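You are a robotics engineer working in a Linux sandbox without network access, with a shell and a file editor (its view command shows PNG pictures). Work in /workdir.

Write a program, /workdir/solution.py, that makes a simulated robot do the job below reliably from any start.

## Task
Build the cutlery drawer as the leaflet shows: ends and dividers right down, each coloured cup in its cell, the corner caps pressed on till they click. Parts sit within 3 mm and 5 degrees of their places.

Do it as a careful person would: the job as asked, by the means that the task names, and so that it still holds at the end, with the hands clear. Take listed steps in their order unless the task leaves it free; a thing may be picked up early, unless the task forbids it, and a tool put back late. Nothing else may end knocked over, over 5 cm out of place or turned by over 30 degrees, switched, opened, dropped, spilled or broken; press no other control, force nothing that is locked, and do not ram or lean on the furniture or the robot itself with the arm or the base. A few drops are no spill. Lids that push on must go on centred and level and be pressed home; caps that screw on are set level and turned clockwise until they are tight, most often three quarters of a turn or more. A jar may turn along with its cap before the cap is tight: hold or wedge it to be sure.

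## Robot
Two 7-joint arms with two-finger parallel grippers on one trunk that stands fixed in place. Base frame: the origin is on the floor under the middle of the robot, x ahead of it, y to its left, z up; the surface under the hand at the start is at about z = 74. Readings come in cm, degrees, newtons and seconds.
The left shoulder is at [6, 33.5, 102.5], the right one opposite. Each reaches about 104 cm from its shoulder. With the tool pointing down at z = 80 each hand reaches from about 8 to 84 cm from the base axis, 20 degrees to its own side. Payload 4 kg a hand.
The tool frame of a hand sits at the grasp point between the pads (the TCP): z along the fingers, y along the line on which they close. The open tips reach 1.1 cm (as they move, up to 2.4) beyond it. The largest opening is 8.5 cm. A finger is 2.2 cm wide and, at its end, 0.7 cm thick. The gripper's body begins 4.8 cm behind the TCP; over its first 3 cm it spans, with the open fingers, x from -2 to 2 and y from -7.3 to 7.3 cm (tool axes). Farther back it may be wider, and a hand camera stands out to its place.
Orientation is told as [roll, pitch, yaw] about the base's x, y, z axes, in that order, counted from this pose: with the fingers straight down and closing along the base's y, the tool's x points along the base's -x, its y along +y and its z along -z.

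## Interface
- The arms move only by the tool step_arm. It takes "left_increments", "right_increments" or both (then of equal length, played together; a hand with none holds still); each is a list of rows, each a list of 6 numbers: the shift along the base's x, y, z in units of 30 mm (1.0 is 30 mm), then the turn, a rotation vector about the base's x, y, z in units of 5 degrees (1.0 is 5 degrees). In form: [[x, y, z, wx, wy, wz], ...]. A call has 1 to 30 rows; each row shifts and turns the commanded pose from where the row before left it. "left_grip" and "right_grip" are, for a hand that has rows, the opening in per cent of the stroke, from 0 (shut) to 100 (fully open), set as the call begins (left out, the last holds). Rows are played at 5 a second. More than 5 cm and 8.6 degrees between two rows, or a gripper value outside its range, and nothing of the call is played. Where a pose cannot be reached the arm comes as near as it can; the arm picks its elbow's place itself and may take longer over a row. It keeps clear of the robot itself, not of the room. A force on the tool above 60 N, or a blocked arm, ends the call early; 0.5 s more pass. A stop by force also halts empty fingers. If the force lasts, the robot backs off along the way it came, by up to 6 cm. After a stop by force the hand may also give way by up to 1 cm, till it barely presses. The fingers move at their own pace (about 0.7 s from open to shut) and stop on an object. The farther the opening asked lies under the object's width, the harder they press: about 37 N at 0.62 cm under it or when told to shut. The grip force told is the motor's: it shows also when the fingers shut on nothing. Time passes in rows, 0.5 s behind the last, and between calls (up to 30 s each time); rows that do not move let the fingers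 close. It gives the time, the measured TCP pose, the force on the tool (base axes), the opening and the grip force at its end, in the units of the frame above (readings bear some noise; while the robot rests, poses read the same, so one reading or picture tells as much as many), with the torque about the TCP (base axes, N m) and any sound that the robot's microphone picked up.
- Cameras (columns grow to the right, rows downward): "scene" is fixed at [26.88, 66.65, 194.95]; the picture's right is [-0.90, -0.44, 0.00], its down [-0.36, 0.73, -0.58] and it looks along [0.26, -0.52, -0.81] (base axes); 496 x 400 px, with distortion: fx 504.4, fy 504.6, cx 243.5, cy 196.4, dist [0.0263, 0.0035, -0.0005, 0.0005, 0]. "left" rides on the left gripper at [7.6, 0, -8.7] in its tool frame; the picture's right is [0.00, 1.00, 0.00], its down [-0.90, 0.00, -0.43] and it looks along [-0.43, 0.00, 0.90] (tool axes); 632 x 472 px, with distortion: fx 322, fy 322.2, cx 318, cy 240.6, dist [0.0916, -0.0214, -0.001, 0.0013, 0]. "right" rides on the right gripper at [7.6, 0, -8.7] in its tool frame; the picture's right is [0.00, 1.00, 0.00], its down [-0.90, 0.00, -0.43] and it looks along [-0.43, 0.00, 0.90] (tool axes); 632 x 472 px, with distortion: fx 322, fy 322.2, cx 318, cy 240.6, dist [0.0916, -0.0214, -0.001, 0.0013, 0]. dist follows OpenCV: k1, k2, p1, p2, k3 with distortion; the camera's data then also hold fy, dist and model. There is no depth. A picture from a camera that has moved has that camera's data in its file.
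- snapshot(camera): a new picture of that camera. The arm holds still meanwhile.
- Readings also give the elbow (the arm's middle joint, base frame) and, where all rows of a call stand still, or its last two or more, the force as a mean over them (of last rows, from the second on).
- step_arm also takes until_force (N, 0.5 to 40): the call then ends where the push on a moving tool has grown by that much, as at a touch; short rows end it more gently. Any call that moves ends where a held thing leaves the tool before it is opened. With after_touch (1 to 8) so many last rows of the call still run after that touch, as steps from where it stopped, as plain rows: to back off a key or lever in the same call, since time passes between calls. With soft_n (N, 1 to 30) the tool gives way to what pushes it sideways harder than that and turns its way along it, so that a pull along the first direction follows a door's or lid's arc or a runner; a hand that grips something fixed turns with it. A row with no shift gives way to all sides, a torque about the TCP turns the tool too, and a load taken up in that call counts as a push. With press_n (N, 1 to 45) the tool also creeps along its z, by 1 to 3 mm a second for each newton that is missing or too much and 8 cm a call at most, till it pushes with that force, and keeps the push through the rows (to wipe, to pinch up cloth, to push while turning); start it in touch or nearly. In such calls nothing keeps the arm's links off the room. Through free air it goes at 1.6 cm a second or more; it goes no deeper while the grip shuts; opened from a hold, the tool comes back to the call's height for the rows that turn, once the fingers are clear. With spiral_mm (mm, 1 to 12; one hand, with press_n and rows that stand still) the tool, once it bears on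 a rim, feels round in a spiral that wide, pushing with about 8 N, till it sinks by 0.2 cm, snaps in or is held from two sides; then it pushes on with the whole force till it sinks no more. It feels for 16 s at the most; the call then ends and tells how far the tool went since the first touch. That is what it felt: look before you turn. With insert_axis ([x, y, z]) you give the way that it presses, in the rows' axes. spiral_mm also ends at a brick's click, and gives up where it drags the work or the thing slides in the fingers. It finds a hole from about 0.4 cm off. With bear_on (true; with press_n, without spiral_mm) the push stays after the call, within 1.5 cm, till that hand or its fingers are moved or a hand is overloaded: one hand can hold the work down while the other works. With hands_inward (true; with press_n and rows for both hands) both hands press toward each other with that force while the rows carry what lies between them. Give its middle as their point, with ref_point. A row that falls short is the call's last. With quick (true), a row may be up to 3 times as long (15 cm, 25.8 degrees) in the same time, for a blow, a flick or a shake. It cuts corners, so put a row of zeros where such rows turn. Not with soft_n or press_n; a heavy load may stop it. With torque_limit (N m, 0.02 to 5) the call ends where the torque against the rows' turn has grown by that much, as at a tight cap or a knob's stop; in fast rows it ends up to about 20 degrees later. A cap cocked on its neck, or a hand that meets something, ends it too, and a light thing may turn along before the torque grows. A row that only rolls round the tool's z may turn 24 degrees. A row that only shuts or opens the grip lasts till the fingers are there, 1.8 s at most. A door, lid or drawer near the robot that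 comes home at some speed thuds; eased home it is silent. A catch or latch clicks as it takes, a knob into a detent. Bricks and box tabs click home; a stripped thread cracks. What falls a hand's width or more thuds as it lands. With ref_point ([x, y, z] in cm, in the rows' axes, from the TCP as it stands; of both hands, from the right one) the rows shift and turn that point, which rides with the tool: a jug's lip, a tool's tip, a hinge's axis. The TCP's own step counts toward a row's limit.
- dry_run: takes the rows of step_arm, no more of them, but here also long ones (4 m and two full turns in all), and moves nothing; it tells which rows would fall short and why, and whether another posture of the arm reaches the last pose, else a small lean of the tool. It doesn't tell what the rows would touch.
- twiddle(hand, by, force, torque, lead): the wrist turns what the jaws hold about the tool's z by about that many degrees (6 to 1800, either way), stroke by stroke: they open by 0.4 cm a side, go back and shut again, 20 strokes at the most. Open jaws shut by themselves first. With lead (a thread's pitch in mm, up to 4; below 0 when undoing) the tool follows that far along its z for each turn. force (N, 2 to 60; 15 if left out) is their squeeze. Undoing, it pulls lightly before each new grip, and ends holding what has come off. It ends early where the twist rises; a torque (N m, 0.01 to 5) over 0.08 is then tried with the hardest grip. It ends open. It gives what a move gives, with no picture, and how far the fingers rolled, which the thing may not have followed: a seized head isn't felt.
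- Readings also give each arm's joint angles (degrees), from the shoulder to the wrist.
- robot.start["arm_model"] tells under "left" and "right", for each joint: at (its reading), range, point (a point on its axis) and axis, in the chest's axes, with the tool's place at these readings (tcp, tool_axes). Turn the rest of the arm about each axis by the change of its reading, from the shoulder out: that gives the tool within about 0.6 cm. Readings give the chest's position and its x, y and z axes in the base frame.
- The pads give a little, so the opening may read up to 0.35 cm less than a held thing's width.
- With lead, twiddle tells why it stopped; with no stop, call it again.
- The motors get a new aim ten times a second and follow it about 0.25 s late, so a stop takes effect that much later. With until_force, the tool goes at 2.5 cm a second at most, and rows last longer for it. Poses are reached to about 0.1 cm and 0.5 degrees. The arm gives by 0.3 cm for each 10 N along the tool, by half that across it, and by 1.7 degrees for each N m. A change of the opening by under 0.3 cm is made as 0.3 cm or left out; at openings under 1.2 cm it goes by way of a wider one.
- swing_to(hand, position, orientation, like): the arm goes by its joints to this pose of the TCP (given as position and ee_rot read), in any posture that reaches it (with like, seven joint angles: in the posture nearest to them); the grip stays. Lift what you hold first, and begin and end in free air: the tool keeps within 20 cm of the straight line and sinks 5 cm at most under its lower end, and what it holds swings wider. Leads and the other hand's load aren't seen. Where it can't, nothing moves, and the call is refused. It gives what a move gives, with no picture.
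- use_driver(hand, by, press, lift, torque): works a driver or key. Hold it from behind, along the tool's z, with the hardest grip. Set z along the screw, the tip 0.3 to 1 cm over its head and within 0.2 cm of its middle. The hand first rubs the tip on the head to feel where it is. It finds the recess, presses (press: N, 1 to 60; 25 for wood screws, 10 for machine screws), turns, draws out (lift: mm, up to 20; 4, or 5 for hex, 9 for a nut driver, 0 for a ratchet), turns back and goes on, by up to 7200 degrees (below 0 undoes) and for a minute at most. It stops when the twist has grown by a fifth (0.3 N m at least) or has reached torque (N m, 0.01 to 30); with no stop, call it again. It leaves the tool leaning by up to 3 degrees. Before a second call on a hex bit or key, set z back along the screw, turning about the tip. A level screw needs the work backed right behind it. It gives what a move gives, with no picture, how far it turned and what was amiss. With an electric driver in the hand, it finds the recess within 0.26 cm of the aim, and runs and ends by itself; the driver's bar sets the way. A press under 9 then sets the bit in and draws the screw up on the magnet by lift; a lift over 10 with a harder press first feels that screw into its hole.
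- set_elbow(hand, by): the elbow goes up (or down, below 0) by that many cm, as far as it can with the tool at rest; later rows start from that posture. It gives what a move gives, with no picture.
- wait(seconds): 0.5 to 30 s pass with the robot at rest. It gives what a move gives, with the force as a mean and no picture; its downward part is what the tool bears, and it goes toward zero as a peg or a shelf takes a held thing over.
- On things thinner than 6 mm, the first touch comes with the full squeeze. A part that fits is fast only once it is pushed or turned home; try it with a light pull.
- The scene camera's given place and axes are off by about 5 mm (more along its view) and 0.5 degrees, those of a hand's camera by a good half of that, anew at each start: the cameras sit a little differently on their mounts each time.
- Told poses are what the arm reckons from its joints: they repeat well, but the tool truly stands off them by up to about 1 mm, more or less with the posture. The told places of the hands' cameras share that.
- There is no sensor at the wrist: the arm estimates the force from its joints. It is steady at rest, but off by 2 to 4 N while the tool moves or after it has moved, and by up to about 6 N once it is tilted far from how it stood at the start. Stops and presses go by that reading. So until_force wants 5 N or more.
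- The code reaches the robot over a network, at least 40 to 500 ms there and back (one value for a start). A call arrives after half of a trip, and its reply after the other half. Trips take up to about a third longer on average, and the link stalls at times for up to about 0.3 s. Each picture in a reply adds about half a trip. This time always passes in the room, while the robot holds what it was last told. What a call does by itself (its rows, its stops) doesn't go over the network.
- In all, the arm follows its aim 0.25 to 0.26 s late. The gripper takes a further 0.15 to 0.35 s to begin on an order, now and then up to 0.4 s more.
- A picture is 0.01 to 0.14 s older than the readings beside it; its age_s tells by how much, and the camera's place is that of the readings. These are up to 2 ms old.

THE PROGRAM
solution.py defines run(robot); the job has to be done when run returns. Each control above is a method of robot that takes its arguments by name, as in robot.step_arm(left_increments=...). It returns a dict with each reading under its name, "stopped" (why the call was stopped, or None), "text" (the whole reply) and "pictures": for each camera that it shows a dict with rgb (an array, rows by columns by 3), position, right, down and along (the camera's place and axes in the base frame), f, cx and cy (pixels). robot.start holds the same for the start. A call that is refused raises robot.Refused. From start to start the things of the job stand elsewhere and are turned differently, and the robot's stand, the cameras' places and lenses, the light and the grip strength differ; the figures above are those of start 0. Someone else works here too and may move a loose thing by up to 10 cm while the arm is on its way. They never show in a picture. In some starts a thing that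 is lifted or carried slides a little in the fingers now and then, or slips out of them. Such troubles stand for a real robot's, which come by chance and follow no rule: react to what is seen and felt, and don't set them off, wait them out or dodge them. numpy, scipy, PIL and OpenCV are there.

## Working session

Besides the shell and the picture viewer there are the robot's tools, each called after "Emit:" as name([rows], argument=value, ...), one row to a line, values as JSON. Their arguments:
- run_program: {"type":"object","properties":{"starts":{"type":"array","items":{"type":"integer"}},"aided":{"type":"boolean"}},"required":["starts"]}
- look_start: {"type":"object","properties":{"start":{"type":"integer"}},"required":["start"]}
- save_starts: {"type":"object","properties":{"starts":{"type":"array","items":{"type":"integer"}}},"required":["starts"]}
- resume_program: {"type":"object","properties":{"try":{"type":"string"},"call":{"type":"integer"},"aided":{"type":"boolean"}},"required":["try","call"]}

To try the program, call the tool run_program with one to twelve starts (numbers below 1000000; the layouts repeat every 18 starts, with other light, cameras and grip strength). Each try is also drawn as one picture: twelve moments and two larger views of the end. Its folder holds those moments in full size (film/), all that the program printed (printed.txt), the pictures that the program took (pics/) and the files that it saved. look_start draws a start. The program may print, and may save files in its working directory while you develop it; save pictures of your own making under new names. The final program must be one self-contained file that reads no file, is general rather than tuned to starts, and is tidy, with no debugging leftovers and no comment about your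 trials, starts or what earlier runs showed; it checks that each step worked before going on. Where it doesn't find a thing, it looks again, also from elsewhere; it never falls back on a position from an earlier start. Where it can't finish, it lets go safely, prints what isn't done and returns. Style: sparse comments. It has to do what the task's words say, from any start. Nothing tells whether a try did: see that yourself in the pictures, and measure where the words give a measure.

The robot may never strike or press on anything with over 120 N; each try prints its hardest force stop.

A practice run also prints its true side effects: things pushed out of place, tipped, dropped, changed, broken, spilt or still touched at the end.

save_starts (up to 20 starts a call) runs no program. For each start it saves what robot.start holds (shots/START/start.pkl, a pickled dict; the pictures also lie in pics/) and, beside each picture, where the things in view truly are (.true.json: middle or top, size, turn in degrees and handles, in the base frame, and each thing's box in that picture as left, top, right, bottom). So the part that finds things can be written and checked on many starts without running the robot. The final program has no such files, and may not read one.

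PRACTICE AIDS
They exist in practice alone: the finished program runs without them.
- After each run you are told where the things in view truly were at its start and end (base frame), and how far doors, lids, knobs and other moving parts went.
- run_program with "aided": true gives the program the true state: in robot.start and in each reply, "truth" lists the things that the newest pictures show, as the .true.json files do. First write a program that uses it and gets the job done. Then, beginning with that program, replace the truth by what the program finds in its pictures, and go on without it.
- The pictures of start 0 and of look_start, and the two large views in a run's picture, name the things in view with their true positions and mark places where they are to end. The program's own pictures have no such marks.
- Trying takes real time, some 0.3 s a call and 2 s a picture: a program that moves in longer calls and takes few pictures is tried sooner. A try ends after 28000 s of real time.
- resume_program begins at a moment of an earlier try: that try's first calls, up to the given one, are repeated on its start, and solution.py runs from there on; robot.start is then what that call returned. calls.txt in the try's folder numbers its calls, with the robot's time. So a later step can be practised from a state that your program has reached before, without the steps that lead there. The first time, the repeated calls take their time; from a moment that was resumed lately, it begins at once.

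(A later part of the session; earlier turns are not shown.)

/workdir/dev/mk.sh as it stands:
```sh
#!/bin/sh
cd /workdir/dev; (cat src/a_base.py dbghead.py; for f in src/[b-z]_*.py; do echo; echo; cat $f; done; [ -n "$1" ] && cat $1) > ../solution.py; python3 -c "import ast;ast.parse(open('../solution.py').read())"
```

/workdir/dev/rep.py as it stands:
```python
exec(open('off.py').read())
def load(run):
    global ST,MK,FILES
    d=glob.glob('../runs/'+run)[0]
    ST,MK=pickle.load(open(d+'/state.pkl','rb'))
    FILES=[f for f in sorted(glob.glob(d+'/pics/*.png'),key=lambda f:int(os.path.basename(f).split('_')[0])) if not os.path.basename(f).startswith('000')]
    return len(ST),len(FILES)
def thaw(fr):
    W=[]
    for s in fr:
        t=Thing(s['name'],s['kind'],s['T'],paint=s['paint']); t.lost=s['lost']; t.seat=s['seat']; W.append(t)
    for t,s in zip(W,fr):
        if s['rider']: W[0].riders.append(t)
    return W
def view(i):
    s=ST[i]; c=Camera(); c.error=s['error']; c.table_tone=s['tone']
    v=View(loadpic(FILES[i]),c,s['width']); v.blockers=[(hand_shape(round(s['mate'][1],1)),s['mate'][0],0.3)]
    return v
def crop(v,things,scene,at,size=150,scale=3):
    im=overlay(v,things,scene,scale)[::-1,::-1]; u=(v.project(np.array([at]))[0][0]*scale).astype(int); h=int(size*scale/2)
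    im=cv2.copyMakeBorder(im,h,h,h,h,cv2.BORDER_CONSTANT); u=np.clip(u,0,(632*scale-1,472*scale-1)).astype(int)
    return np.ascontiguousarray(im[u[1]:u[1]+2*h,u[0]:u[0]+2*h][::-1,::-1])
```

View /workdir/pics/z.png

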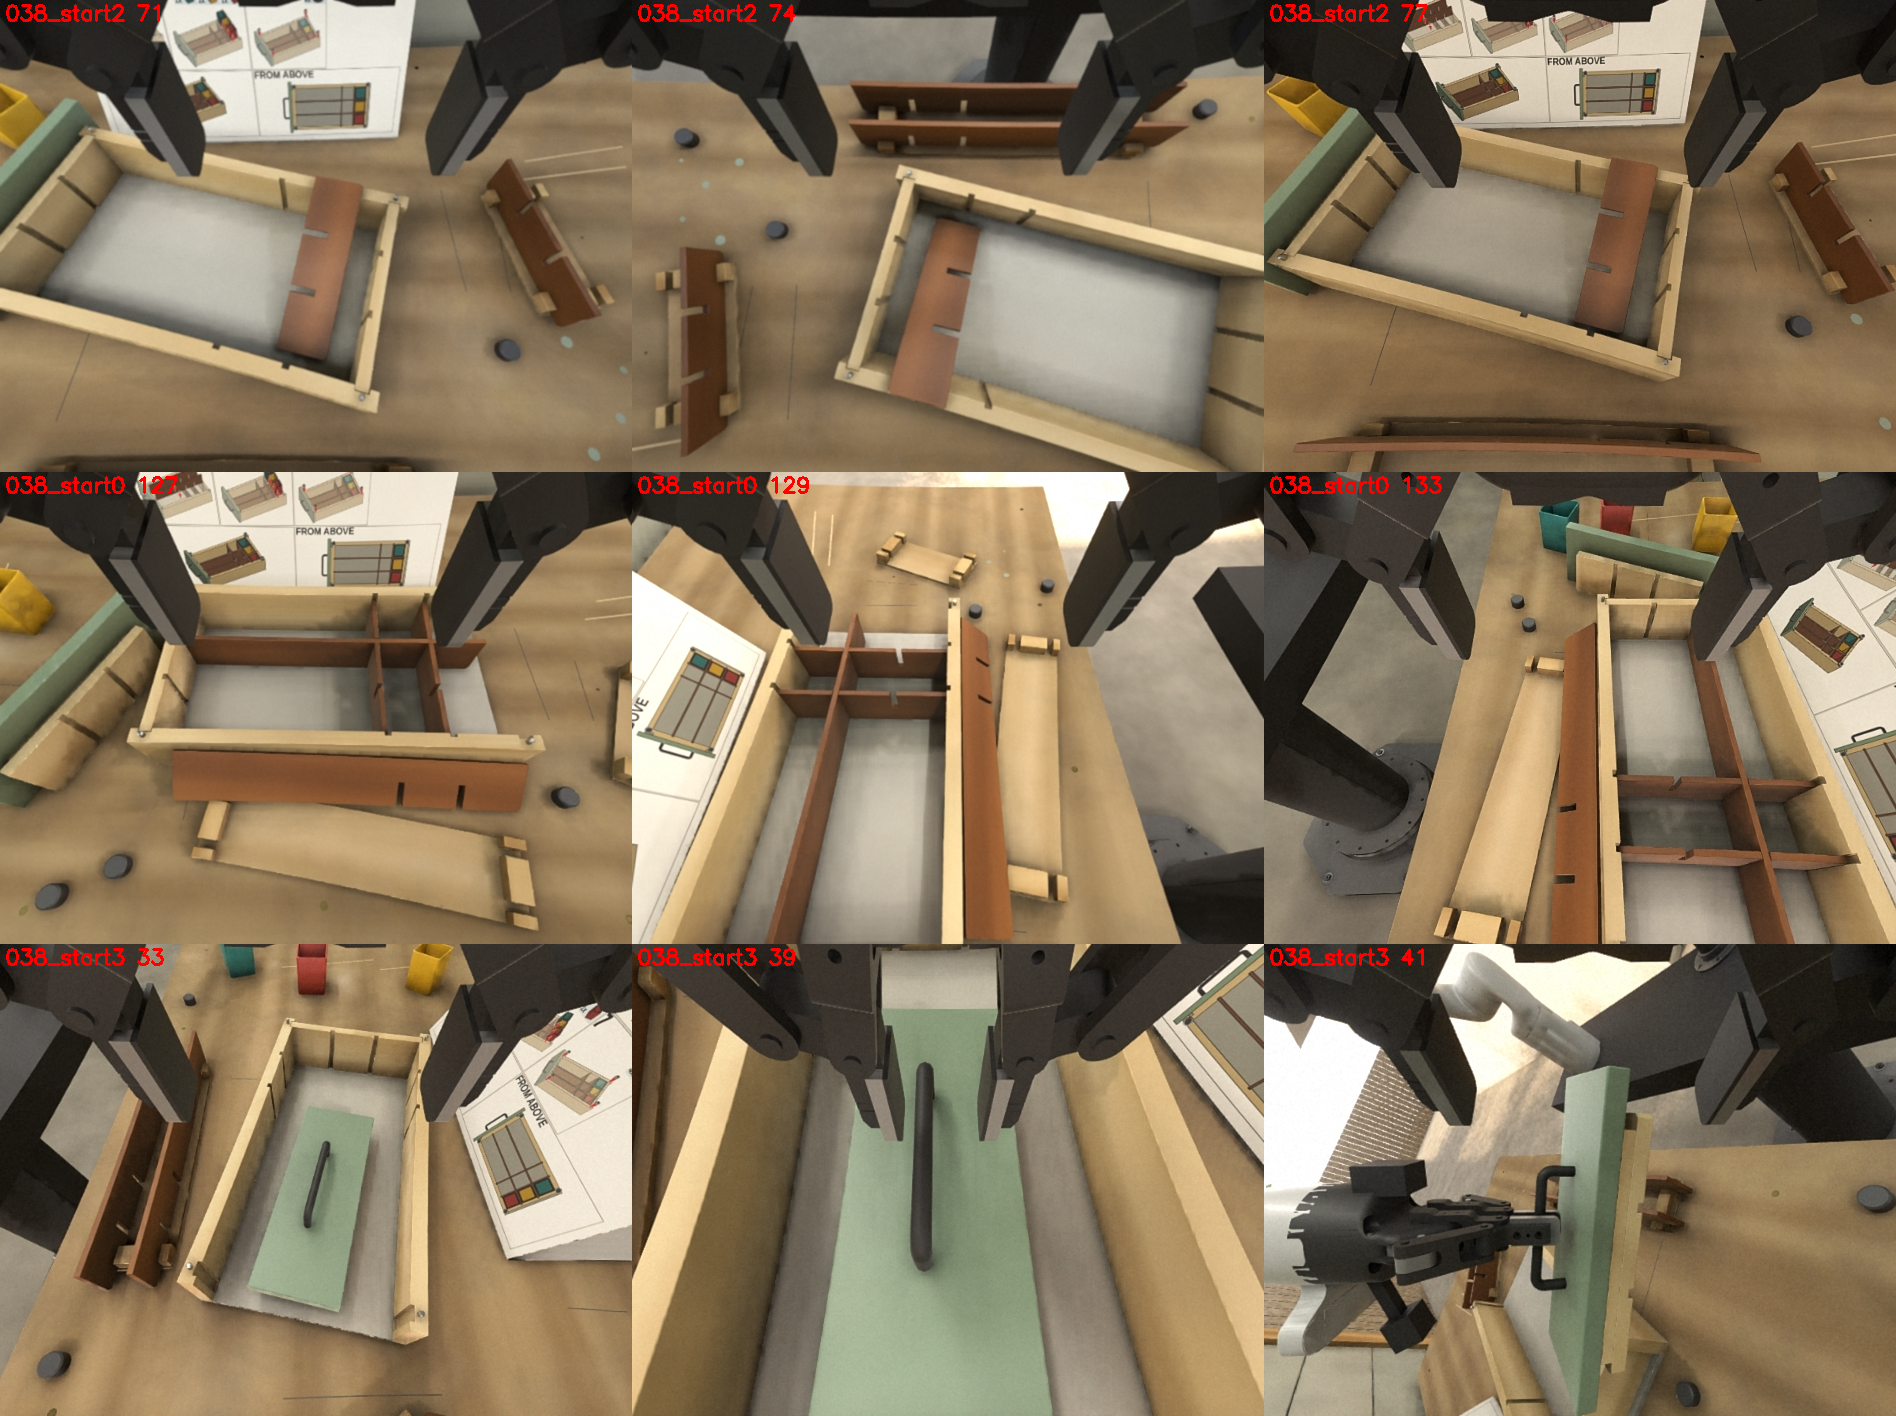

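```bash
cd /workdir/dev; cat res.py v1.py | head -70; grep -n "short \[" ../runs/038_start0/log.txt | cut -c1-420; sed -n 29,44p ../runs/038_start0/log.txt | cut -c1-120
```

```text
# usage: res.py RUN VIEWINDEX body.py  -> builds ../solution.py that resumes at that snapshot; prints the call number
import sys,pickle,base64,os,glob,numpy as np
run,i,body=sys.argv[1],int(sys.argv[2]),sys.argv[3]
ST,MK=pickle.load(open(f'../runs/{run}/state.pkl','rb'))
calls=[l.split() for l in open(f'../runs/{run}/calls.txt')]
call=[c for c in calls if c[-1]=='snapshot'][i]
cams={}
for s in ST[:i+40]:
    if s['hand'] not in cams or s is ST[i] or s['hand']!=ST[i]['hand']: cams[s['hand']]=(s['error'],s['tone'])
mark=[m for m in MK if m['clock']<=float(call[1])][-1]
blob=base64.b64encode(pickle.dumps(dict(s=ST[i],cams=cams,spots=mark['spots'],step=mark['step']))).decode()
open('tail_res.py','w').write(f'''

def restore(robot):
    import base64
    d=pickle.loads(base64.b64decode("{blob}"))
    b=Builder(robot); s=d['s']
    for f in s['things']:
        t=Thing(f['name'],f['kind'],f['T'],paint=f['paint']); t.lost=bool(f['lost']); t.seat=f['seat']; b.things.append(t)
        if f['rider']: b.things[0].riders.append(t)
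    b.shell=b.things[0]; b.table=d['spots']; b.steps=steps_of(CUPS); b.at=d['step']
    for a in b.arms:
        a.camera.error,a.camera.table_tone=d['cams'][a.hand]
        a.look()
        if a.hand==s['hand'] and s['load'] is not None:
            t=b.things[s['load']]; g=min(grasps(t.kind),key=lambda g:norm(gap(g.T,s['hold'])/(1,1,1,10,10,10))); a.take(t,g); a.hold=s['hold']; a.squeezed=a.width
    for st in b.steps[:b.at]:
        c=[t for t in b.shell.riders if t.paint==st.paint]
        if c: st.part=min(c,key=lambda t:norm(t.seat[:3,3]-st.seat[:3,3])); st.done=st.clicked=True; st.seat=st.part.seat
    return b
'''+open(body).read())
os.system('./mk.sh tail_res.py'); print('call',call,'step',mark['step'])
exec(open('rep.py').read())
class R: start=None
def rebuild(i):
    s=ST[i]; b=Builder.__new__(Builder); b.things=thaw(s['things']); b.shell=b.things[0]; b.arms=[]
    for h in HANDS:
        a=Arm.__new__(Arm); a.hand=h; a.things=b.things; a.load=None; a.last_view=view(i); b.arms.append(a)
        a.T,a.width=(a.last_view.tool,s['width']) if h==s['hand'] else s['mate']; a.elbow=posture(h,a.T)[3]
    b.arms[0].mate,b.arms[1].mate=b.arms[::-1]
    a=b.arms[HANDS.index(s['hand'])]
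    if s['load'] is not None: a.load=b.things[s['load']]; a.hold=s['hold']
    return b,a
if __name__=='__main__':
  DEBUG=True
  for run in sys.argv[1:]:
    load(run); last=None
    for i,s in enumerate(ST):
        if s['load'] is not None and s['load']!=last:
            last=s['load']; b,a=rebuild(i); t=a.load; t0=time.time()
            depth=t.T[2,3]-TABLE-(7.5 if t.kind=='cap' else 0.8)-0.6
            b.watch(a.mate,t,depth); used=time.time()-t0
            def info(T):
                d=[]
                for sunk in (0,depth):
                    with a.supposed_at(raised(a.T,-sunk)),a.slack(): d.append(doubt(sum(insight(v,t,b.scene()) for v in (a.imagine(a.T),a.mate.imagine(T))),t))
                e=(T@MOUNT); d.append(doubt(sum(insight(v,b.shell,b.scene()) for v in (a.imagine(a.T),a.mate.imagine(T))),b.shell)); return 'az %4.0f el %2.0f d %2.0f strain %.1f doubt %.3f %.3f shell %.3f'%(wrap(np.degrees(np.arctan2(e[1,2],e[0,2]))-yaw_of(b.shell.T)),np.degrees(np.arcsin(-e[2,2])),norm(e[:3,3]-t.T[:3,3]),strain(a.mate.hand,T),*d)
            print(i,t.name,a.hand,'%.1fs'%used,len(b.ranked),'| was',info(a.mate.T),'| now',info(b.ranked[0][1]) if b.ranked else None)
382:    short ['right hand out of reach, approached as far as the arm can: row 5 (row 5: joint 6 at its end (1 is at the shoulder); short by 0.8 cm and 1.0 degrees)'] [22.5, 61.1, -23.6, 36.1, -2.5, 117.4, -102.0]
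   search 16 5 back 0.92 [ 76.53 -41.29  74.59] 8.59 90.0
 plan the back 23.83 right air 6.7 [ 44. -12.  90.]
   seen 17 back [ 76.94 -38.02  74.59] 28.61 0.98
   seen 18 back [ 76.93 -38.08  74.59] 13.87 0.97
   round [-0.03  0.01  0.05  0.21  0.06  0.15]
   gripped 6.69 6.7
    cannot follow left 0 0 1
    cannot follow left 0 10 0
    cannot follow left 4 8 1
    cannot follow left 9 0 0
    cannot follow left 5 10 0
    cannot follow left 9 0 1
    cannot follow left 11 12 1
    cannot follow left 5 22 0
    cannot follow left 5 22 1
    unwound left [-57.4  21.3  -1.9  88.8   0.8  70.1  10.2]
```

```bash
cd /workdir/dev; ls; wc -l src/*; cat mk.sh; cat dbghead.py; cat src/a_base.py
```

```text
b_press.py
c1.py
d1.py
d2.py
d3.py
dbg.py
dbghead.py
e1.py
e10.py
e11.py
e2.py
e3.py
e4.py
e5.py
e6.py
e7.py
e8.py
e9.py
ed1.py
ed2.py
ed3.py
ed4.py
fit0.py
fit8.pkl
geo.py
j1.py
lib0.py
m1.py
m2.py
m3.py
m4.py
mk.sh
mont.py
o1.py
o2.py
off.py
q1.py
q2.py
q3.py
q4.py
q5.py
r1.py
r2.py
r3.py
rep.py
res.py
sc.py
src
sub.py
t1.py
t10.py
t11.py
t12.py
t2.py
t3.py
t4.py
t5.py
t6.py
t7.py
t8.py
t9.py
tail_drop.py
tail_inj.py
tail_res.py
tail_sw.py
v1.py
x_core.py
    92 src/a_base.py
   202 src/b_shapes.py
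   272 src/c_fit.py
   364 src/d_find.py
   329 src/e_arms.py
   246 src/f_plan.py
   536 src/g_job.py
  2041 total
#!/bin/sh
cd /workdir/dev; (cat src/a_base.py dbghead.py; for f in src/[b-z]_*.py; do echo; echo; cat $f; done; [ -n "$1" ] && cat $1) > ../solution.py; python3 -c "import ast;ast.parse(open('../solution.py').read())"
import pickle, time
np.set_printoptions(precision=2, suppress=True, linewidth=200)
def dbg(*a):
    with open('log.txt', 'a') as f: print(*[round(float(x), 2) if isinstance(x, (float, np.floating)) else x for x in a], file=f)
DEBUG = False
STATES = []
MARKS = []
def freeze(things):
    sh = [t for t in things if t.kind == 'shell']
    return [dict(name=t.name, kind=t.kind, paint=t.paint, T=t.T, lost=t.lost, seat=t.seat, rider=bool(sh) and t in sh[0].riders) for t in things]
def dump(arm):
    STATES.append(dict(hand=arm.hand, things=freeze(arm.things), error=arm.camera.error, tone=arm.camera.table_tone, width=arm.width, mate=(arm.mate.T, arm.mate.width),
                       load=arm.things.index(arm.load) if arm.load else None, hold=arm.hold))
    pickle.dump((STATES, MARKS), open('state.pkl', 'wb'))
def checkpoint(b, step):
    MARKS.append(dict(step=[s is step for s in b.steps].index(True), things=freeze(b.things), cams=[(a.camera.error, a.camera.table_tone) for a in b.arms], spots=b.table, clock=b.arms[0].clock))
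    pickle.dump((STATES, MARKS), open('state.pkl', 'wb'))
    dbg('==', len(MARKS) - 1, step.name, 'clock', b.arms[0].clock, 'cpu', round(time.process_time()))
"""Builds the cutlery drawer: finds the parts with the hand cameras, fits their edges and sets them in."""
import collections
import contextlib
import copy
import functools
import itertools

import cv2
import numpy as np
from scipy.optimize import minimize
from scipy.spatial.transform import Rotation

X, Y, Z = np.eye(3)
DOWN = np.diag([-1.0, 1.0, -1.0])
HANDS = ("left", "right")
TABLE = 74.0


def rot(vec):
    return cv2.Rodrigues(np.radians(np.asarray(vec, float)))[0]


def rotvec(R):
    return Rotation.from_matrix(R).as_rotvec(degrees=True)


def pose(p=(0, 0, 0), R=None):
    T = np.eye(4)
    T[:3, 3] = p
    if R is not None:
        T[:3, :3] = R
    return T


def shift(x=0.0, y=0.0, z=0.0):
    return pose((x, y, z))


def raised(T, height):
    return shift(z=height) @ T


def turn(x=0.0, y=0.0, z=0.0):
    return pose(R=rot((x, y, z)))


def standing(x, y, yaw, z=TABLE):
    return pose((x, y, z), rot(Z * yaw))


def inv(T):
    return pose(-T[:3, :3].T @ T[:3, 3], T[:3, :3].T)


def apply(T, P):
    return np.asarray(P, float) @ T[:3, :3].T + T[:3, 3]


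def moved(T, step):
    """T shifted by step[:3] and turned about its own origin by step[3:], in the outer axes."""
    return pose(T[:3, 3] + step[:3], rot(step[3:]) @ T[:3, :3])


def gap(A, B):
    """The step that takes A to B."""
    return np.r_[B[:3, 3] - A[:3, 3], rotvec(B[:3, :3] @ A[:3, :3].T)]


def yaw_of(T):
    return np.degrees(np.arctan2(T[1, 0], T[0, 0]))


def tilt_of(T):
    return np.degrees(np.arccos(np.clip(T[2, 2], -1, 1)))


def norm(v):
    return float(np.linalg.norm(v))


def unit(v):
    return v / np.maximum(np.linalg.norm(v, axis=-1, keepdims=True), 1e-9)


def wrap(angle, period=360.0):
    return (angle + period / 2) % period - period / 2


def other(hand):
    return "left" if hand == "right" else "right"
```

```bash
cd /workdir/dev; cat src/b_shapes.py src/c_fit.py
```

```text
# ---------------------------------------------------------------- shapes (cm; z up from the foot)

class Shape:
    """Boxes that fill a thing, and points along its edges with the normals of the two faces that meet there."""

    def __init__(self, boxes, edges=()):
        self.boxes = np.array(boxes, float).reshape(-1, 3, 2)
        self.lo, self.hi = self.boxes[:, :, 0].min(0), self.boxes[:, :, 1].max(0)
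        self.edges = list(edges)
        if self.edges:
            self.points, self.dirs, self.normals, self.radii, self.weights = map(np.array, zip(*self.edges))
        skin = []
        for box in self.boxes:
            step = np.clip(np.prod(np.ptp(box, axis=1)) ** (1 / 3) / 4, 0.5, 2.0)
            axes = [np.linspace(a, b, int((b - a) / step) + 2) for a, b in box]
            grid = np.stack(np.meshgrid(*axes), -1).reshape(-1, 3)
            skin.append(grid[((grid == box[:, 0]) | (grid == box[:, 1])).any(1)])
        self.skin = np.vstack(skin)
        self.middle = (self.lo + self.hi) / 2
        self.corners = np.array(list(itertools.product(*zip(self.lo, self.hi))))

    def distance(self, points):
        d = np.maximum(self.boxes[:, :, 0] - points[:, None], points[:, None] - self.boxes[:, :, 1])
        return (np.linalg.norm(np.maximum(d, 0), axis=2) + np.minimum(d.max(2), 0)).min(1)

    def hides(self, points, eye, pad):
        d = eye - points
        d = np.where(np.abs(d) < 1e-9, 1e-9, d)[:, None]
        a = (self.boxes[:, :, 0] - pad - points[:, None]) / d
        b = (self.boxes[:, :, 1] + pad - points[:, None]) / d
        enter, leave = np.minimum(a, b).max(2), np.maximum(a, b).min(2)
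        return ((leave > np.maximum(enter, 0)) & (enter < 1)).any(1)


def edge(a, b, n1, n2, radius=0.0, weight=1.0, step=0.4):
    a, b = np.array(a, float), np.array(b, float)
    count = max(1, int(norm(b - a) / step))
    return [(a + (b - a) * (i + 0.5) / count, (b - a) / norm(b - a), (n1, n2), radius, weight) for i in range(count)]


def carved(adds, cuts=(), bevel=0.07, edges=(), boxes=()):
    """The shape of some boxes less others."""
    adds, cuts = [np.reshape(np.array(b, float), (-1, 3, 2)) for b in (adds, cuts)]
    ticks = [np.unique(np.round(np.r_[adds[:, a], cuts[:, a]], 4)) for a in range(3)]
    full = np.zeros([len(t) + 1 for t in ticks], int)
    for value, group in ((1, adds), (0, cuts)):
        for box in group:
            full[tuple(slice(*(np.searchsorted(ticks[a], box[a] - 1e-3) + 1)) for a in range(3))] = value
    edges, boxes = list(edges), list(boxes)
    for a, b, c in ((0, 1, 2), (1, 2, 0), (2, 0, 1)):
        A, B, C = np.eye(3)[[a, b, c]]
        for j, k in itertools.product(range(len(ticks[b])), range(len(ticks[c]))):
            at = 0
            for cells, run in itertools.groupby(map(tuple, full.transpose(a, b, c)[:, j:j + 2, k:k + 2].reshape(-1, 4))):
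                length = len(list(run))
                if sum(cells) % 2:
                    convex = sum(cells) == 1
                    odd = cells.index(int(convex))
                    sign = 1 if convex else -1
                    base = B * ticks[b][j] + C * ticks[c][k]
                    edges += edge(base + A * ticks[a][at - 1], base + A * ticks[a][at + length - 1],
                                  B * sign * (1 - odd // 2 * 2), C * sign * (1 - odd % 2 * 2),
                                  bevel * convex, 1.0 if convex else 0.3)
                at += length
    left = full.copy()
    for low in np.argwhere(full):
        if left[tuple(low)]:
            high = low + 1
            for a in (0, 2, 1):
                while full[tuple(map(slice, low, high + np.eye(3, dtype=int)[a]))].all():
                    high[a] += 1
            left[tuple(map(slice, low, high))] = 0
            boxes.append([(ticks[a][low[a] - 1], ticks[a][high[a] - 1]) for a in range(3)])
    return Shape([np.reshape(b, (3, 2)) for b in boxes], edges)


def both_x(x0, x1, *rest):
    return [(x0, x1, *rest), (-x1, -x0, *rest)]


def both_y(x0, x1, y0, y1, z0, z1):
    return [(x0, x1, y0, y1, z0, z1), (x0, x1, -y1, -y0, z0, z1)]


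def ring(radius, z, slopes, weight=1.0, count=24):
    """A circle between two faces whose normals rise by these angles."""
    outs = [rot(Z * 360 * i / count) @ X for i in range(count)]
    return [(out * radius + Z * z, np.cross(Z, out), [out * np.cos(a) + Z * np.sin(a) for a in np.radians(slopes)], 0, weight)
            for out in outs]


def post(x, y, z0, z1, radius, step=0.15):
    """The two outlines of an upright cylinder: one normal of zero marks them."""
    return sum((edge((x, y, z0), (x, y, z1), Z * side, Z * 0, radius, 1.0, step) for side in (1, -1)), [])


def discs(radius, z0, z1):
    return [(-radius * np.cos(a), radius * np.cos(a), -radius * np.sin(a), radius * np.sin(a), z0, z1)
            for a in np.radians((15, 35, 55, 75))]


def cup_shape(top=2.8, foot=2.68, height=6.6, wall=0.25, corner=0.42, lip=0.11):
    edges, boxes = [], []
    for k in range(4):
        R = rot(Z * 90 * k)
        u, v = R @ X, R @ Y
        for half, z, normals, weight in ((top, height, (u, Z), 1.0), (top - wall, height, (-u, Z), 0.4),
                                         (foot, 0.0, (u, -Z), 0.5)):
            edges += edge(u * half - v * 2.1 + Z * z, u * half + v * 2.1 + Z * z, *normals, lip, weight, 0.3)
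        edges += edge((u + v) * foot + Z * 0.2, (u + v) * top + Z * (height - 0.1), u, v, corner, 0.7)
    for z0, z1 in ((0, 2.2), (2.2, 4.4), (4.4, height)):
        half = foot + (top - foot) * z0 / height - 0.05
        boxes += both_x(half - wall + 0.12, half, 0.2 - half, half - 0.2, z0, z1)
        boxes += both_y(0.2 - half, half - 0.2, half - wall + 0.12, half, z0, z1)
    return Shape(boxes + [(-2.4, 2.4, -2.4, 2.4, 0, 0.3)], edges)


def cap_shape(radius=1.05, height=1.3, top=0.95, shoulder=1.12, socket=0.27):
    return Shape(discs(top - 0.02, 0, height - 0.05),
                 ring(top, height, (90, 27)) + ring(radius, shoulder, (27, 0), 0.6) + ring(radius, 0, (0, -90), 0.6)
                 + ring(socket, 0, (-90, -90), 1.0, 12) + post(0, 0, 0.1, shoulder, radius))


def stand_shape(half):
    return carved([(-half, half, -3.6, 3.6, 0, 0.5)] + both_x(half - 2, half, -3.6, 3.6, 0, 2),
                  both_y(-half, half, 1.9, 2.6, 0.5, 2))


def pad_shape(inner=4.27, grey=4.41, outer=4.92, half=1.1, tip=1.1, root=-2.65):
    """The open fingers' pads as their own camera sees them."""
    edges = []
    for s in (1, -1):
        for x, y in ((-half, inner), (half, grey), (half, outer)):
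            edges += edge((x, y * s, root + 0.3), (x, y * s, tip - 0.7), X, X, 0, 0.1, 0.15)
        for z in (root, tip - 0.35):
            edges += edge((half, (grey + 0.05) * s, z), (half, (outer - 0.05) * s, z), X, X, 0, 0.1, 0.04)
        edges += edge((-0.5, inner * s, tip), (0.5, inner * s, tip), X, X, 0, 0.1, 0.15)
    return Shape([(0, 0, 0, 0, 0, 0)], edges)


FLOOR, RIM, GROOVE = 0.8, 7.5, 0.72
CROSS_AT, END_AT, LONG_AT = (5.5, 11.9), 18.6, 3.2
PIN_X, PIN_Y, PIN_TOP = 18.6, 10.1, 8.2
SLOTS = [(x - GROOVE / 2, x + GROOVE / 2) for x in CROSS_AT]
PANEL_GROOVES = both_y(0.2, 0.6, LONG_AT - GROOVE / 2, LONG_AT + GROOVE / 2, 0, 6.7)
PANEL = (-0.6, 0.6, -9.65, 9.65, 0, 6.7)
SHAPES = {
    "shell": carved(both_y(-20, 20, 9.3, 10.8, 0, RIM) + [(-20, 20, -9.3, 9.3, 0, FLOOR)],
                    [box for x0, x1 in SLOTS + [(17.94, 19.26), (-19.26, -17.94)]
                     for box in both_y(x0, x1, 9.3, 9.71, FLOOR, RIM)]),
    "back": carved([PANEL], PANEL_GROOVES),
    "front": carved([PANEL, (-1.5, -0.6, -8, 8, 0, 6.0), (-3.1, -1.5, -12.3, 12.3, 0, 9.2)], PANEL_GROOVES,
                    boxes=[(-6.05, -5.3, -5, 5, 4.65, 5.3)] + both_y(-5.3, -3.1, 4.4, 5.2, 4.65, 5.3)),
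    "cross": carved([(-9.65, 9.65, -0.3, 0.3, 0, 5.5)],
                    both_x(LONG_AT - GROOVE / 2, LONG_AT + GROOVE / 2, -0.3, 0.3, 2.7, 5.5)),
    "long": carved([(-18.35, 18.35, -0.3, 0.3, 0, 5.5)], [(x0, x1, -0.3, 0.3, 0, 2.8) for x0, x1 in SLOTS]),
    "cup": cup_shape(),
    "cap": cap_shape(),
    "long stand": stand_shape(16.2),
    "short stand": stand_shape(8.2),
    "leaflet": carved([(-20.9, 20.9, 0, 0.3, 0, 30.2)], bevel=0.0),
    "pads": pad_shape(),
}


def dabs(*boxes):
    """Points on the faces of boxes, clear of their edges."""
    points = []
    for box, a in itertools.product(np.reshape(boxes, (-1, 3, 2)), range(3)):
        spans = np.ptp(box, axis=1)
        axes = [np.linspace(*box[i], 2 * int(spans[i] / max(0.6, spans.max() / 12)) + 3)[1::2] for i in range(3)]
        axes[a] = box[a]
        points.append(np.stack(np.meshgrid(*axes), -1).reshape(-1, 3))
    return np.vstack(points)


PAINTED = {"shell": (-17, 17, -8.5, 8.5, FLOOR, FLOOR), "back": PANEL, "front": (-3.1, -1.5, -12.3, 12.3, 0, 9.2),
           "cross": (-9.65, 9.65, -0.3, 0.3, 0, 5.5), "long": (-18.35, 18.35, -0.3, 0.3, 0, 5.5),
           "cup": (-2.7, 2.7, -2.7, 2.7, 0, 6.6), "cap": (-0.7, 0.7, -0.7, 0.7, 0, 1.3)}
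DABS = {kind: dabs(box) for kind, box in PAINTED.items()}
SOLIDS = {kind: Shape([box]) for kind, box in PAINTED.items()}
SQUARE = np.array([(x, y, 0) for x in (-1, -0.4, 0.4, 1) for y in (-1, -0.4, 0.4, 1) if abs(x) != abs(y)])
# points on the rim of a thing's opening, and points within it
MOUTHS = {"cup": (SQUARE * 2.67 + Z * 6.65, SQUARE * 1.8 + Z * 6.65), "cap": (SQUARE * 0.65 - Z * 0.05, SQUARE * (0.12, 0.18, 0) - Z * 0.05)}


def tip_reach(width):
    """How far the fingertips stand out beyond the TCP."""
    return np.sqrt(5.75 ** 2 - (width / 2 - 0.57) ** 2) - 3.3


@functools.lru_cache(None)
def hand_shape(width, camera=True):
    y, z = width / 2, tip_reach(width)
    boxes = (both_y(-1.1, 1.1, y, y + 0.8, z - 3.75, z - 0.25) + both_y(-0.85, 0.85, y, y + 0.8, z - 0.25, z)
             + both_y(-0.8, 0.8, y + 0.8, y + 1.35, z - 3, z - 0.9)
             + both_y(-1.4, 1.4, y + 0.5, y + 2.4, z - 5.2, z - 3) + both_y(-2, 2, y, y + 3.3, -8.5, z - 4.2)
             + [(-2, 2, -y - 0.1, y + 0.1, -8.5, -5.2), (-3, 3, -6.4, 6.4, -10, -6.4), (-4, 4, -4, 4, -14, -8.5),
                (-6.6, -4, -2.2, 2.2, -13.5, -7.8), (-4.6, 4.6, -4.6, 4.6, -34, -14)])
    return Shape(boxes + [(4, 10.5, -2.6, 2.6, -12.5, -7.6), (4, 8, -4.6, 4.6, -18, -13.5)] * camera)


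# ---------------------------------------------------------------- edge fitting

MOUNT = pose((7.626, 0, -8.617), rot(Z * 90) @ rot(X * -25.5))
ON_TABLE = (1.0, 1.0, 0.02, 0.05, 0.05, 4.0)
ANYHOW = (1.0, 1.0, 1.0, 6.0, 6.0, 6.0)


class Thing:
    """A shape with a pose, and riders that move with it."""

    def __init__(self, name, kind, T=None, paint=None):
        self.name, self.kind, self.place, self.paint = name, kind, T, paint or kind
        self.shape, self.lost, self.riders, self.seat = SHAPES[kind], False, [], None
        self.loose, self.axes = ON_TABLE, np.eye(3)
        self.mishaps, self.strayed = [], False

    @contextlib.contextmanager
    def loosened(self, loose, axes=np.eye(3)):
        """Says how far a fit may shift and turn it, in these axes."""
        before, self.loose, self.axes = (self.loose, self.axes), loose, axes
        try:
            yield
        finally:
            self.loose, self.axes = before

    @property
    def T(self):
        return self.place

    @T.setter
    def T(self, T):
        self.place = T
        for rider in self.riders:
            rider.T = T @ rider.seat


class Camera:
    """What a hand camera's mount is off by, and how far its edges bleed into the dark (px)."""

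    def __init__(self):
        self.error = np.zeros(7)
        self.table_tone = np.array([0.17, -0.3, 4.8])


def edge_field(logs, full):
    """Sharp edges, one from `full` on, times the cosine and sine of twice their direction."""
    dx, dy = cv2.Sobel(logs, cv2.CV_32F, 1, 0, scale=1 / 8), cv2.Sobel(logs, cv2.CV_32F, 0, 1, scale=1 / 8)
    field = np.dstack([(dy * dy - dx * dx).sum(2), -2 * (dx * dy).sum(2)])
    power = np.linalg.norm(field, axis=2) + 1e-9
    ridge = np.sqrt(power) - 0.9 * cv2.GaussianBlur(np.sqrt(power), (0, 0), 1.3)
    return field * (np.clip(ridge / full, 0, 1) / power)[..., None]


class View:
    def __init__(self, picture, camera, width):
        self.picture, self.camera, self.width = picture, camera, width
        self.image = picture["rgb"].astype(np.float32)
        axes = Rotation.from_matrix(np.stack([picture[k] for k in ("right", "down", "along")], 1)).as_matrix()
        self.tool = pose(picture["position"], axes) @ inv(MOUNT)
        self.error = np.zeros(6)
        self.sway = (0.03, 0.04)
        self.blockers = []

    @property
    def eye(self):
        return moved(self.tool, self.error) @ moved(MOUNT, self.camera.error[:6])

    def logs(self):
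        return np.log(cv2.GaussianBlur(self.image, (0, 0), 0.8) + 8)

    def tones(self):
        red, green, blue = self.logs.transpose(2, 0, 1)
        return np.dstack([red - green, blue - green, self.logs.mean(2)])

    def edges(self):
        return edge_field(self.logs, 0.025)

    def clear(self):
        """One where the camera's own hand is out of the way."""
        p, (rows, columns) = self.picture, self.image.shape[:2]
        u, v = np.meshgrid(np.linspace(0, columns, 80), np.linspace(0, rows, 60))
        far = apply(MOUNT, np.c_[(u.ravel() - p["cx"]) / p["f"], (v.ravel() - p["cy"]) / p["f"], np.ones(u.size)] * 30)
        hidden = hand_shape(round(self.width, 1), False).hides(far, MOUNT[:3, 3], 0.25).reshape(u.shape)
        return cv2.resize(1 - hidden.astype(np.float32), (columns, rows))

    def sample(self, layer, points):
        """A layer's values at the points, and whether they are in view."""
        uv, inside = self.project(points)
        flat = uv.reshape(-1, uv.shape[-2], 2).astype(np.float32)
        values = cv2.remap(layer, flat, None, cv2.INTER_LINEAR, borderMode=cv2.BORDER_REPLICATE)
        clear = cv2.remap(self.clear, flat, None, cv2.INTER_LINEAR).reshape(inside.shape) > 0.9
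        return values.reshape(inside.shape + layer.shape[2:]), inside & clear

    def scale(self, points):
        """Pixels to a centimetre at the points."""
        return self.picture["f"] / np.linalg.norm(points - self.eye[:3, 3], axis=1)

    def pixels(self, local):
        p = self.picture
        depth = np.maximum(local[..., 2], 0.5)
        x, y = local[..., 0] / depth, local[..., 1] / depth
        r2 = np.minimum(x * x + y * y, 2.0)
        k1, k2, p1, p2, k3 = p["dist"]
        scale = 1 + r2 * (k1 + r2 * (k2 + r2 * k3))
        return np.stack([p["f"] * (x * scale + 2 * p1 * x * y + p2 * (r2 + 2 * x * x)) + p["cx"],
                         p["fy"] * (y * scale + 2 * p2 * x * y + p1 * (r2 + 2 * y * y)) + p["cy"]], -1)

    def project(self, points, border=5):
        local = apply(inv(self.eye), points)
        uv = self.pixels(local)
        size = np.array(self.image.shape[1::-1])
        return uv, (local[..., 2] > 3) & (uv > border).all(-1) & (uv < size - 1 - border).all(-1)

    def visible(self, points, things, own=None):
        eye = self.eye[:3, 3]
        keep = np.flatnonzero(self.project(points)[1])
        solids = [(t.shape, t.T, -0.03 if t is own else 0.1) for t in things] + self.blockers
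        solids.append((hand_shape(round(self.width, 1), False), moved(self.tool, self.error), 0.06))
        for shape, T, pad in solids:
            back = inv(T)
            keep = keep[~shape.hides(apply(back, points[keep]), apply(back, eye), pad)]
        return keep

    def edge_offsets(self, uv, normals, reach):
        """Distance along each normal to the strongest edge nearby, its strength and its sign."""
        far = np.ceil(reach.max()) + 1.5
        steps = np.arange(-far, far + 0.01, 0.5)
        along = np.stack([-normals[:, 1], normals[:, 0]], 1)
        profile = 0
        for aside in (-1.2, 0, 1.2):
            at = ((uv + along * aside)[:, None] + normals[:, None] * steps[:, None]).astype(np.float32)
            profile = profile + cv2.remap(self.image, at, None, cv2.INTER_CUBIC, borderMode=cv2.BORDER_REPLICATE) / 3
        slope = (profile[:, 4:] + profile[:, 3:-1] - profile[:, 1:-3] - profile[:, :-4]) / 2
        g = np.linalg.norm(slope, axis=2)
        peaks = (g[:, 1:-1] >= g[:, :-2]) & (g[:, 1:-1] > g[:, 2:])
        spread = (steps[3:-3] / reach[:, None]) ** 2
        score = peaks * g[:, 1:-1] * np.exp(-spread) * (spread <= 1)
        row, best = np.arange(len(uv)), score.argmax(1) + 1
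        a, b, c = g[row, best - 1], g[row, best], g[row, best + 1]
        offset = steps[best + 2] + np.clip(0.25 * (a - c) / np.minimum(a - 2 * b + c, -1e-6), -0.5, 0.5)
        strength = b * (score.max(1) > 0) * 140 / (60 + profile[row, best + 2].mean(1))
        return offset, strength, np.sign(slope[row, best].sum(1))


def outline(view, thing, things, inner=0.9):
    """The edge points of a thing that a view should show, with their directions and weights."""
    shape, T = thing.shape, thing.T
    points, dirs = apply(T, shape.points), shape.dirs @ T[:3, :3].T
    normals = shape.normals @ T[:3, :3].T
    sight = view.eye[:3, 3] - points
    sight /= np.linalg.norm(sight, axis=1, keepdims=True)
    facing = np.einsum("nij,nj->ni", normals, sight)
    is_post = ~normals[:, 1].any(1)
    out = normals.sum(1)
    side = np.cross(dirs, sight)
    foreshortening = np.linalg.norm(side, axis=1)
    side /= np.maximum(foreshortening, 1e-6)[:, None]
    side *= np.where(np.where(is_post, shape.normals[:, 0, 2], (side * out).sum(1)) < 0, -1, 1)[:, None]
    silhouette = (facing.min(1) < 0) | is_post
    bulge = np.where(silhouette[:, None], side, out * 0.707)
    solid = points + np.where(is_post[:, None], bulge * shape.radii[:, None], 0)
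    points = points + (bulge - np.where(is_post[:, None], 0, out)) * shape.radii[:, None]
    weights = shape.weights * np.where(silhouette, np.where(np.abs(facing).min(1) < 0.1, 0.6, 1.0), inner)
    usable = ((facing.max(1) > 0.06) | is_post) & (foreshortening > 0.25) & (silhouette | (facing.min(1) > 0.15))
    if thing.kind == "pads":
        return points, dirs, shape.weights
    keep = np.flatnonzero(usable)
    keep = keep[view.visible(solid[keep], things, thing)]
    return points[keep], dirs[keep], weights[keep]


def outlines(view, thing, things, inner=0.9, without=()):
    """The same for a thing together with its riders."""
    parts = [thing] + [rider for rider in thing.riders if rider not in without]
    return map(np.concatenate, zip(*(outline(view, part, things, inner) for part in parts)))


def edge_gains(view, points, dirs):
    """Where edge points show, their normals there, and how far they move along these as the points shift."""
    eye = view.eye
    local = apply(inv(eye), points)
    uv = view.pixels(local)
    along = unit(view.pixels(local + 0.01 * dirs @ eye[:3, :3]) - uv)
    normals = np.stack([-along[:, 1], along[:, 0]], 1)
    gain = np.stack([((view.pixels(local + 1e-3 * a) - uv) * normals).sum(1) * 1e3 for a in np.eye(3)], 1)
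    return uv, normals, gain @ eye[:3, :3].T


def edge_terms(view, points, dirs, reach):
    uv, normals, gain = edge_gains(view, points, dirs)
    offset, strength, sign = view.edge_offsets(uv, normals, reach)
    return gain, offset + view.camera.error[6] * sign, strength, sign


def motion_terms(gain, points, T, axes):
    return np.c_[gain @ axes, np.radians(np.cross(points - T[:3, 3], gain)) @ axes]


def insight(view, thing, scene):
    """The information on a thing's pose that a view would give."""
    points, dirs, weights = outline(view, thing, scene, 0.2)
    J = motion_terms(edge_gains(view, points, dirs)[2], points, thing.T, thing.axes)
    return J.T @ (J * weights[:, None]) / 2


def doubt(information, thing):
    """How far off a thing's corners may be with that much information."""
    J = motion_terms(np.tile(np.eye(3), (8, 1)), np.repeat(apply(thing.T, thing.shape.corners), 3, 0), thing.T, thing.axes)
    return np.sqrt(np.trace(J @ np.linalg.solve(information + np.diag(np.power(thing.loose, -2.0)), J.T)) / 8)


def fit(views, free, scene=(), reaches=(5, 4, 3, 2, 2), calibrate=False, steady=False):
    """Moves the free things (and the views a little) till their edges lie on those of the pictures."""
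    scene = list(free) + [t for t in scene if t not in free]
    priors = [t.T for t in free]
    cameras = list(dict.fromkeys(v.camera for v in views)) if calibrate else []
    pads = Thing("pads", "pads")
    first_view = 6 * len(free)
    first_camera = first_view + 6 * len(views)
    size = first_camera + 7 * len(cameras)
    for reach in reaches:
        state = np.concatenate([(gap(T0, t.T).reshape(2, 3) @ t.axes).ravel() for t, T0 in zip(free, priors)]
                               + [v.error * (not steady) for v in views] + [c.error for c in cameras])
        stiffness = np.concatenate([t.loose for t in free] + [np.repeat(v.sway, 3) for v in views]
                                   + [np.full(7, 0.3)] * len(cameras)) ** -2.0
        H, b = np.diag(stiffness), -stiffness * state
        for j, view in enumerate(views):
            tool = pads.T = moved(view.tool, view.error)
            for i, thing in enumerate(list(free) + [pads] * (calibrate and view.width > 8.4)):
                points, dirs, weights = outlines(view, thing, scene, 0.2, free)
                if len(points) < 4:
                    continue
                pixels = 2 + (reach - 2) * np.clip(view.scale(points) / 7, 1, 1 if thing is pads else 3)
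                gain, offset, strength, sign = edge_terms(view, points, dirs, pixels)
                w = np.clip((strength - 8) / 25, 0, 1) * weights / (1 + (offset / (0.35 * pixels)) ** 2) ** 2 * 2
                terms, slots = [], []
                if thing is not pads:
                    terms += [motion_terms(gain, points, thing.T, thing.axes), -motion_terms(gain, points, tool, np.eye(3))]
                    slots += [6 * i + np.arange(6), first_view + 6 * j + np.arange(6)]
                if calibrate:
                    terms += [-motion_terms(gain, points, view.eye, tool[:3, :3]), -sign[:, None]]
                    slots.append(first_camera + 7 * cameras.index(view.camera) + np.arange(7))
                J, slots = np.hstack(terms), np.concatenate(slots)
                H[np.ix_(slots, slots)] += J.T @ (J * w[:, None])
                b[slots] += J.T @ (w * offset)
        step = np.linalg.solve(H, b)
        for i, thing in enumerate(free):
            thing.T = moved(thing.T, (step[6 * i:6 * i + 6].reshape(2, 3) @ thing.axes.T).ravel())
        for j, view in enumerate(views):
            view.error = view.error + step[first_view + 6 * j:][:6] * (not steady)
        for k, camera in enumerate(cameras):
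            camera.error = camera.error + step[first_camera + 7 * k:][:7]


def find_pads(view):
    """A first guess of a camera's place on its mount, from where it sees the open fingers."""
    shape = SHAPES["pads"]
    grey = cv2.GaussianBlur(np.log(view.image.mean(2) + 15), (0, 0), 1.2)
    slope = np.dstack([cv2.Sobel(grey, cv2.CV_32F, 1, 0), cv2.Sobel(grey, cv2.CV_32F, 0, 1)])
    local = apply(inv(MOUNT), shape.points)
    along = view.pixels(local + 0.01 * shape.dirs @ MOUNT[:3, :3]) - view.pixels(local)
    normals = np.stack([-along[:, 1], along[:, 0]], 1) / np.linalg.norm(along, axis=1, keepdims=True)
    offsets = np.array(list(itertools.product(np.linspace(-0.7, 0.7, 29), repeat=3)))
    uv = view.pixels(local - (offsets @ MOUNT[:3, :3])[:, None]).astype(np.float32)
    score = np.minimum(np.abs((cv2.remap(slope, uv, None, cv2.INTER_LINEAR) * normals).sum(2)), 1.0).mean(1)
    view.camera.error[:3] = offsets[np.argmax(score - 0.05 * (offsets ** 2).sum(1))]
```

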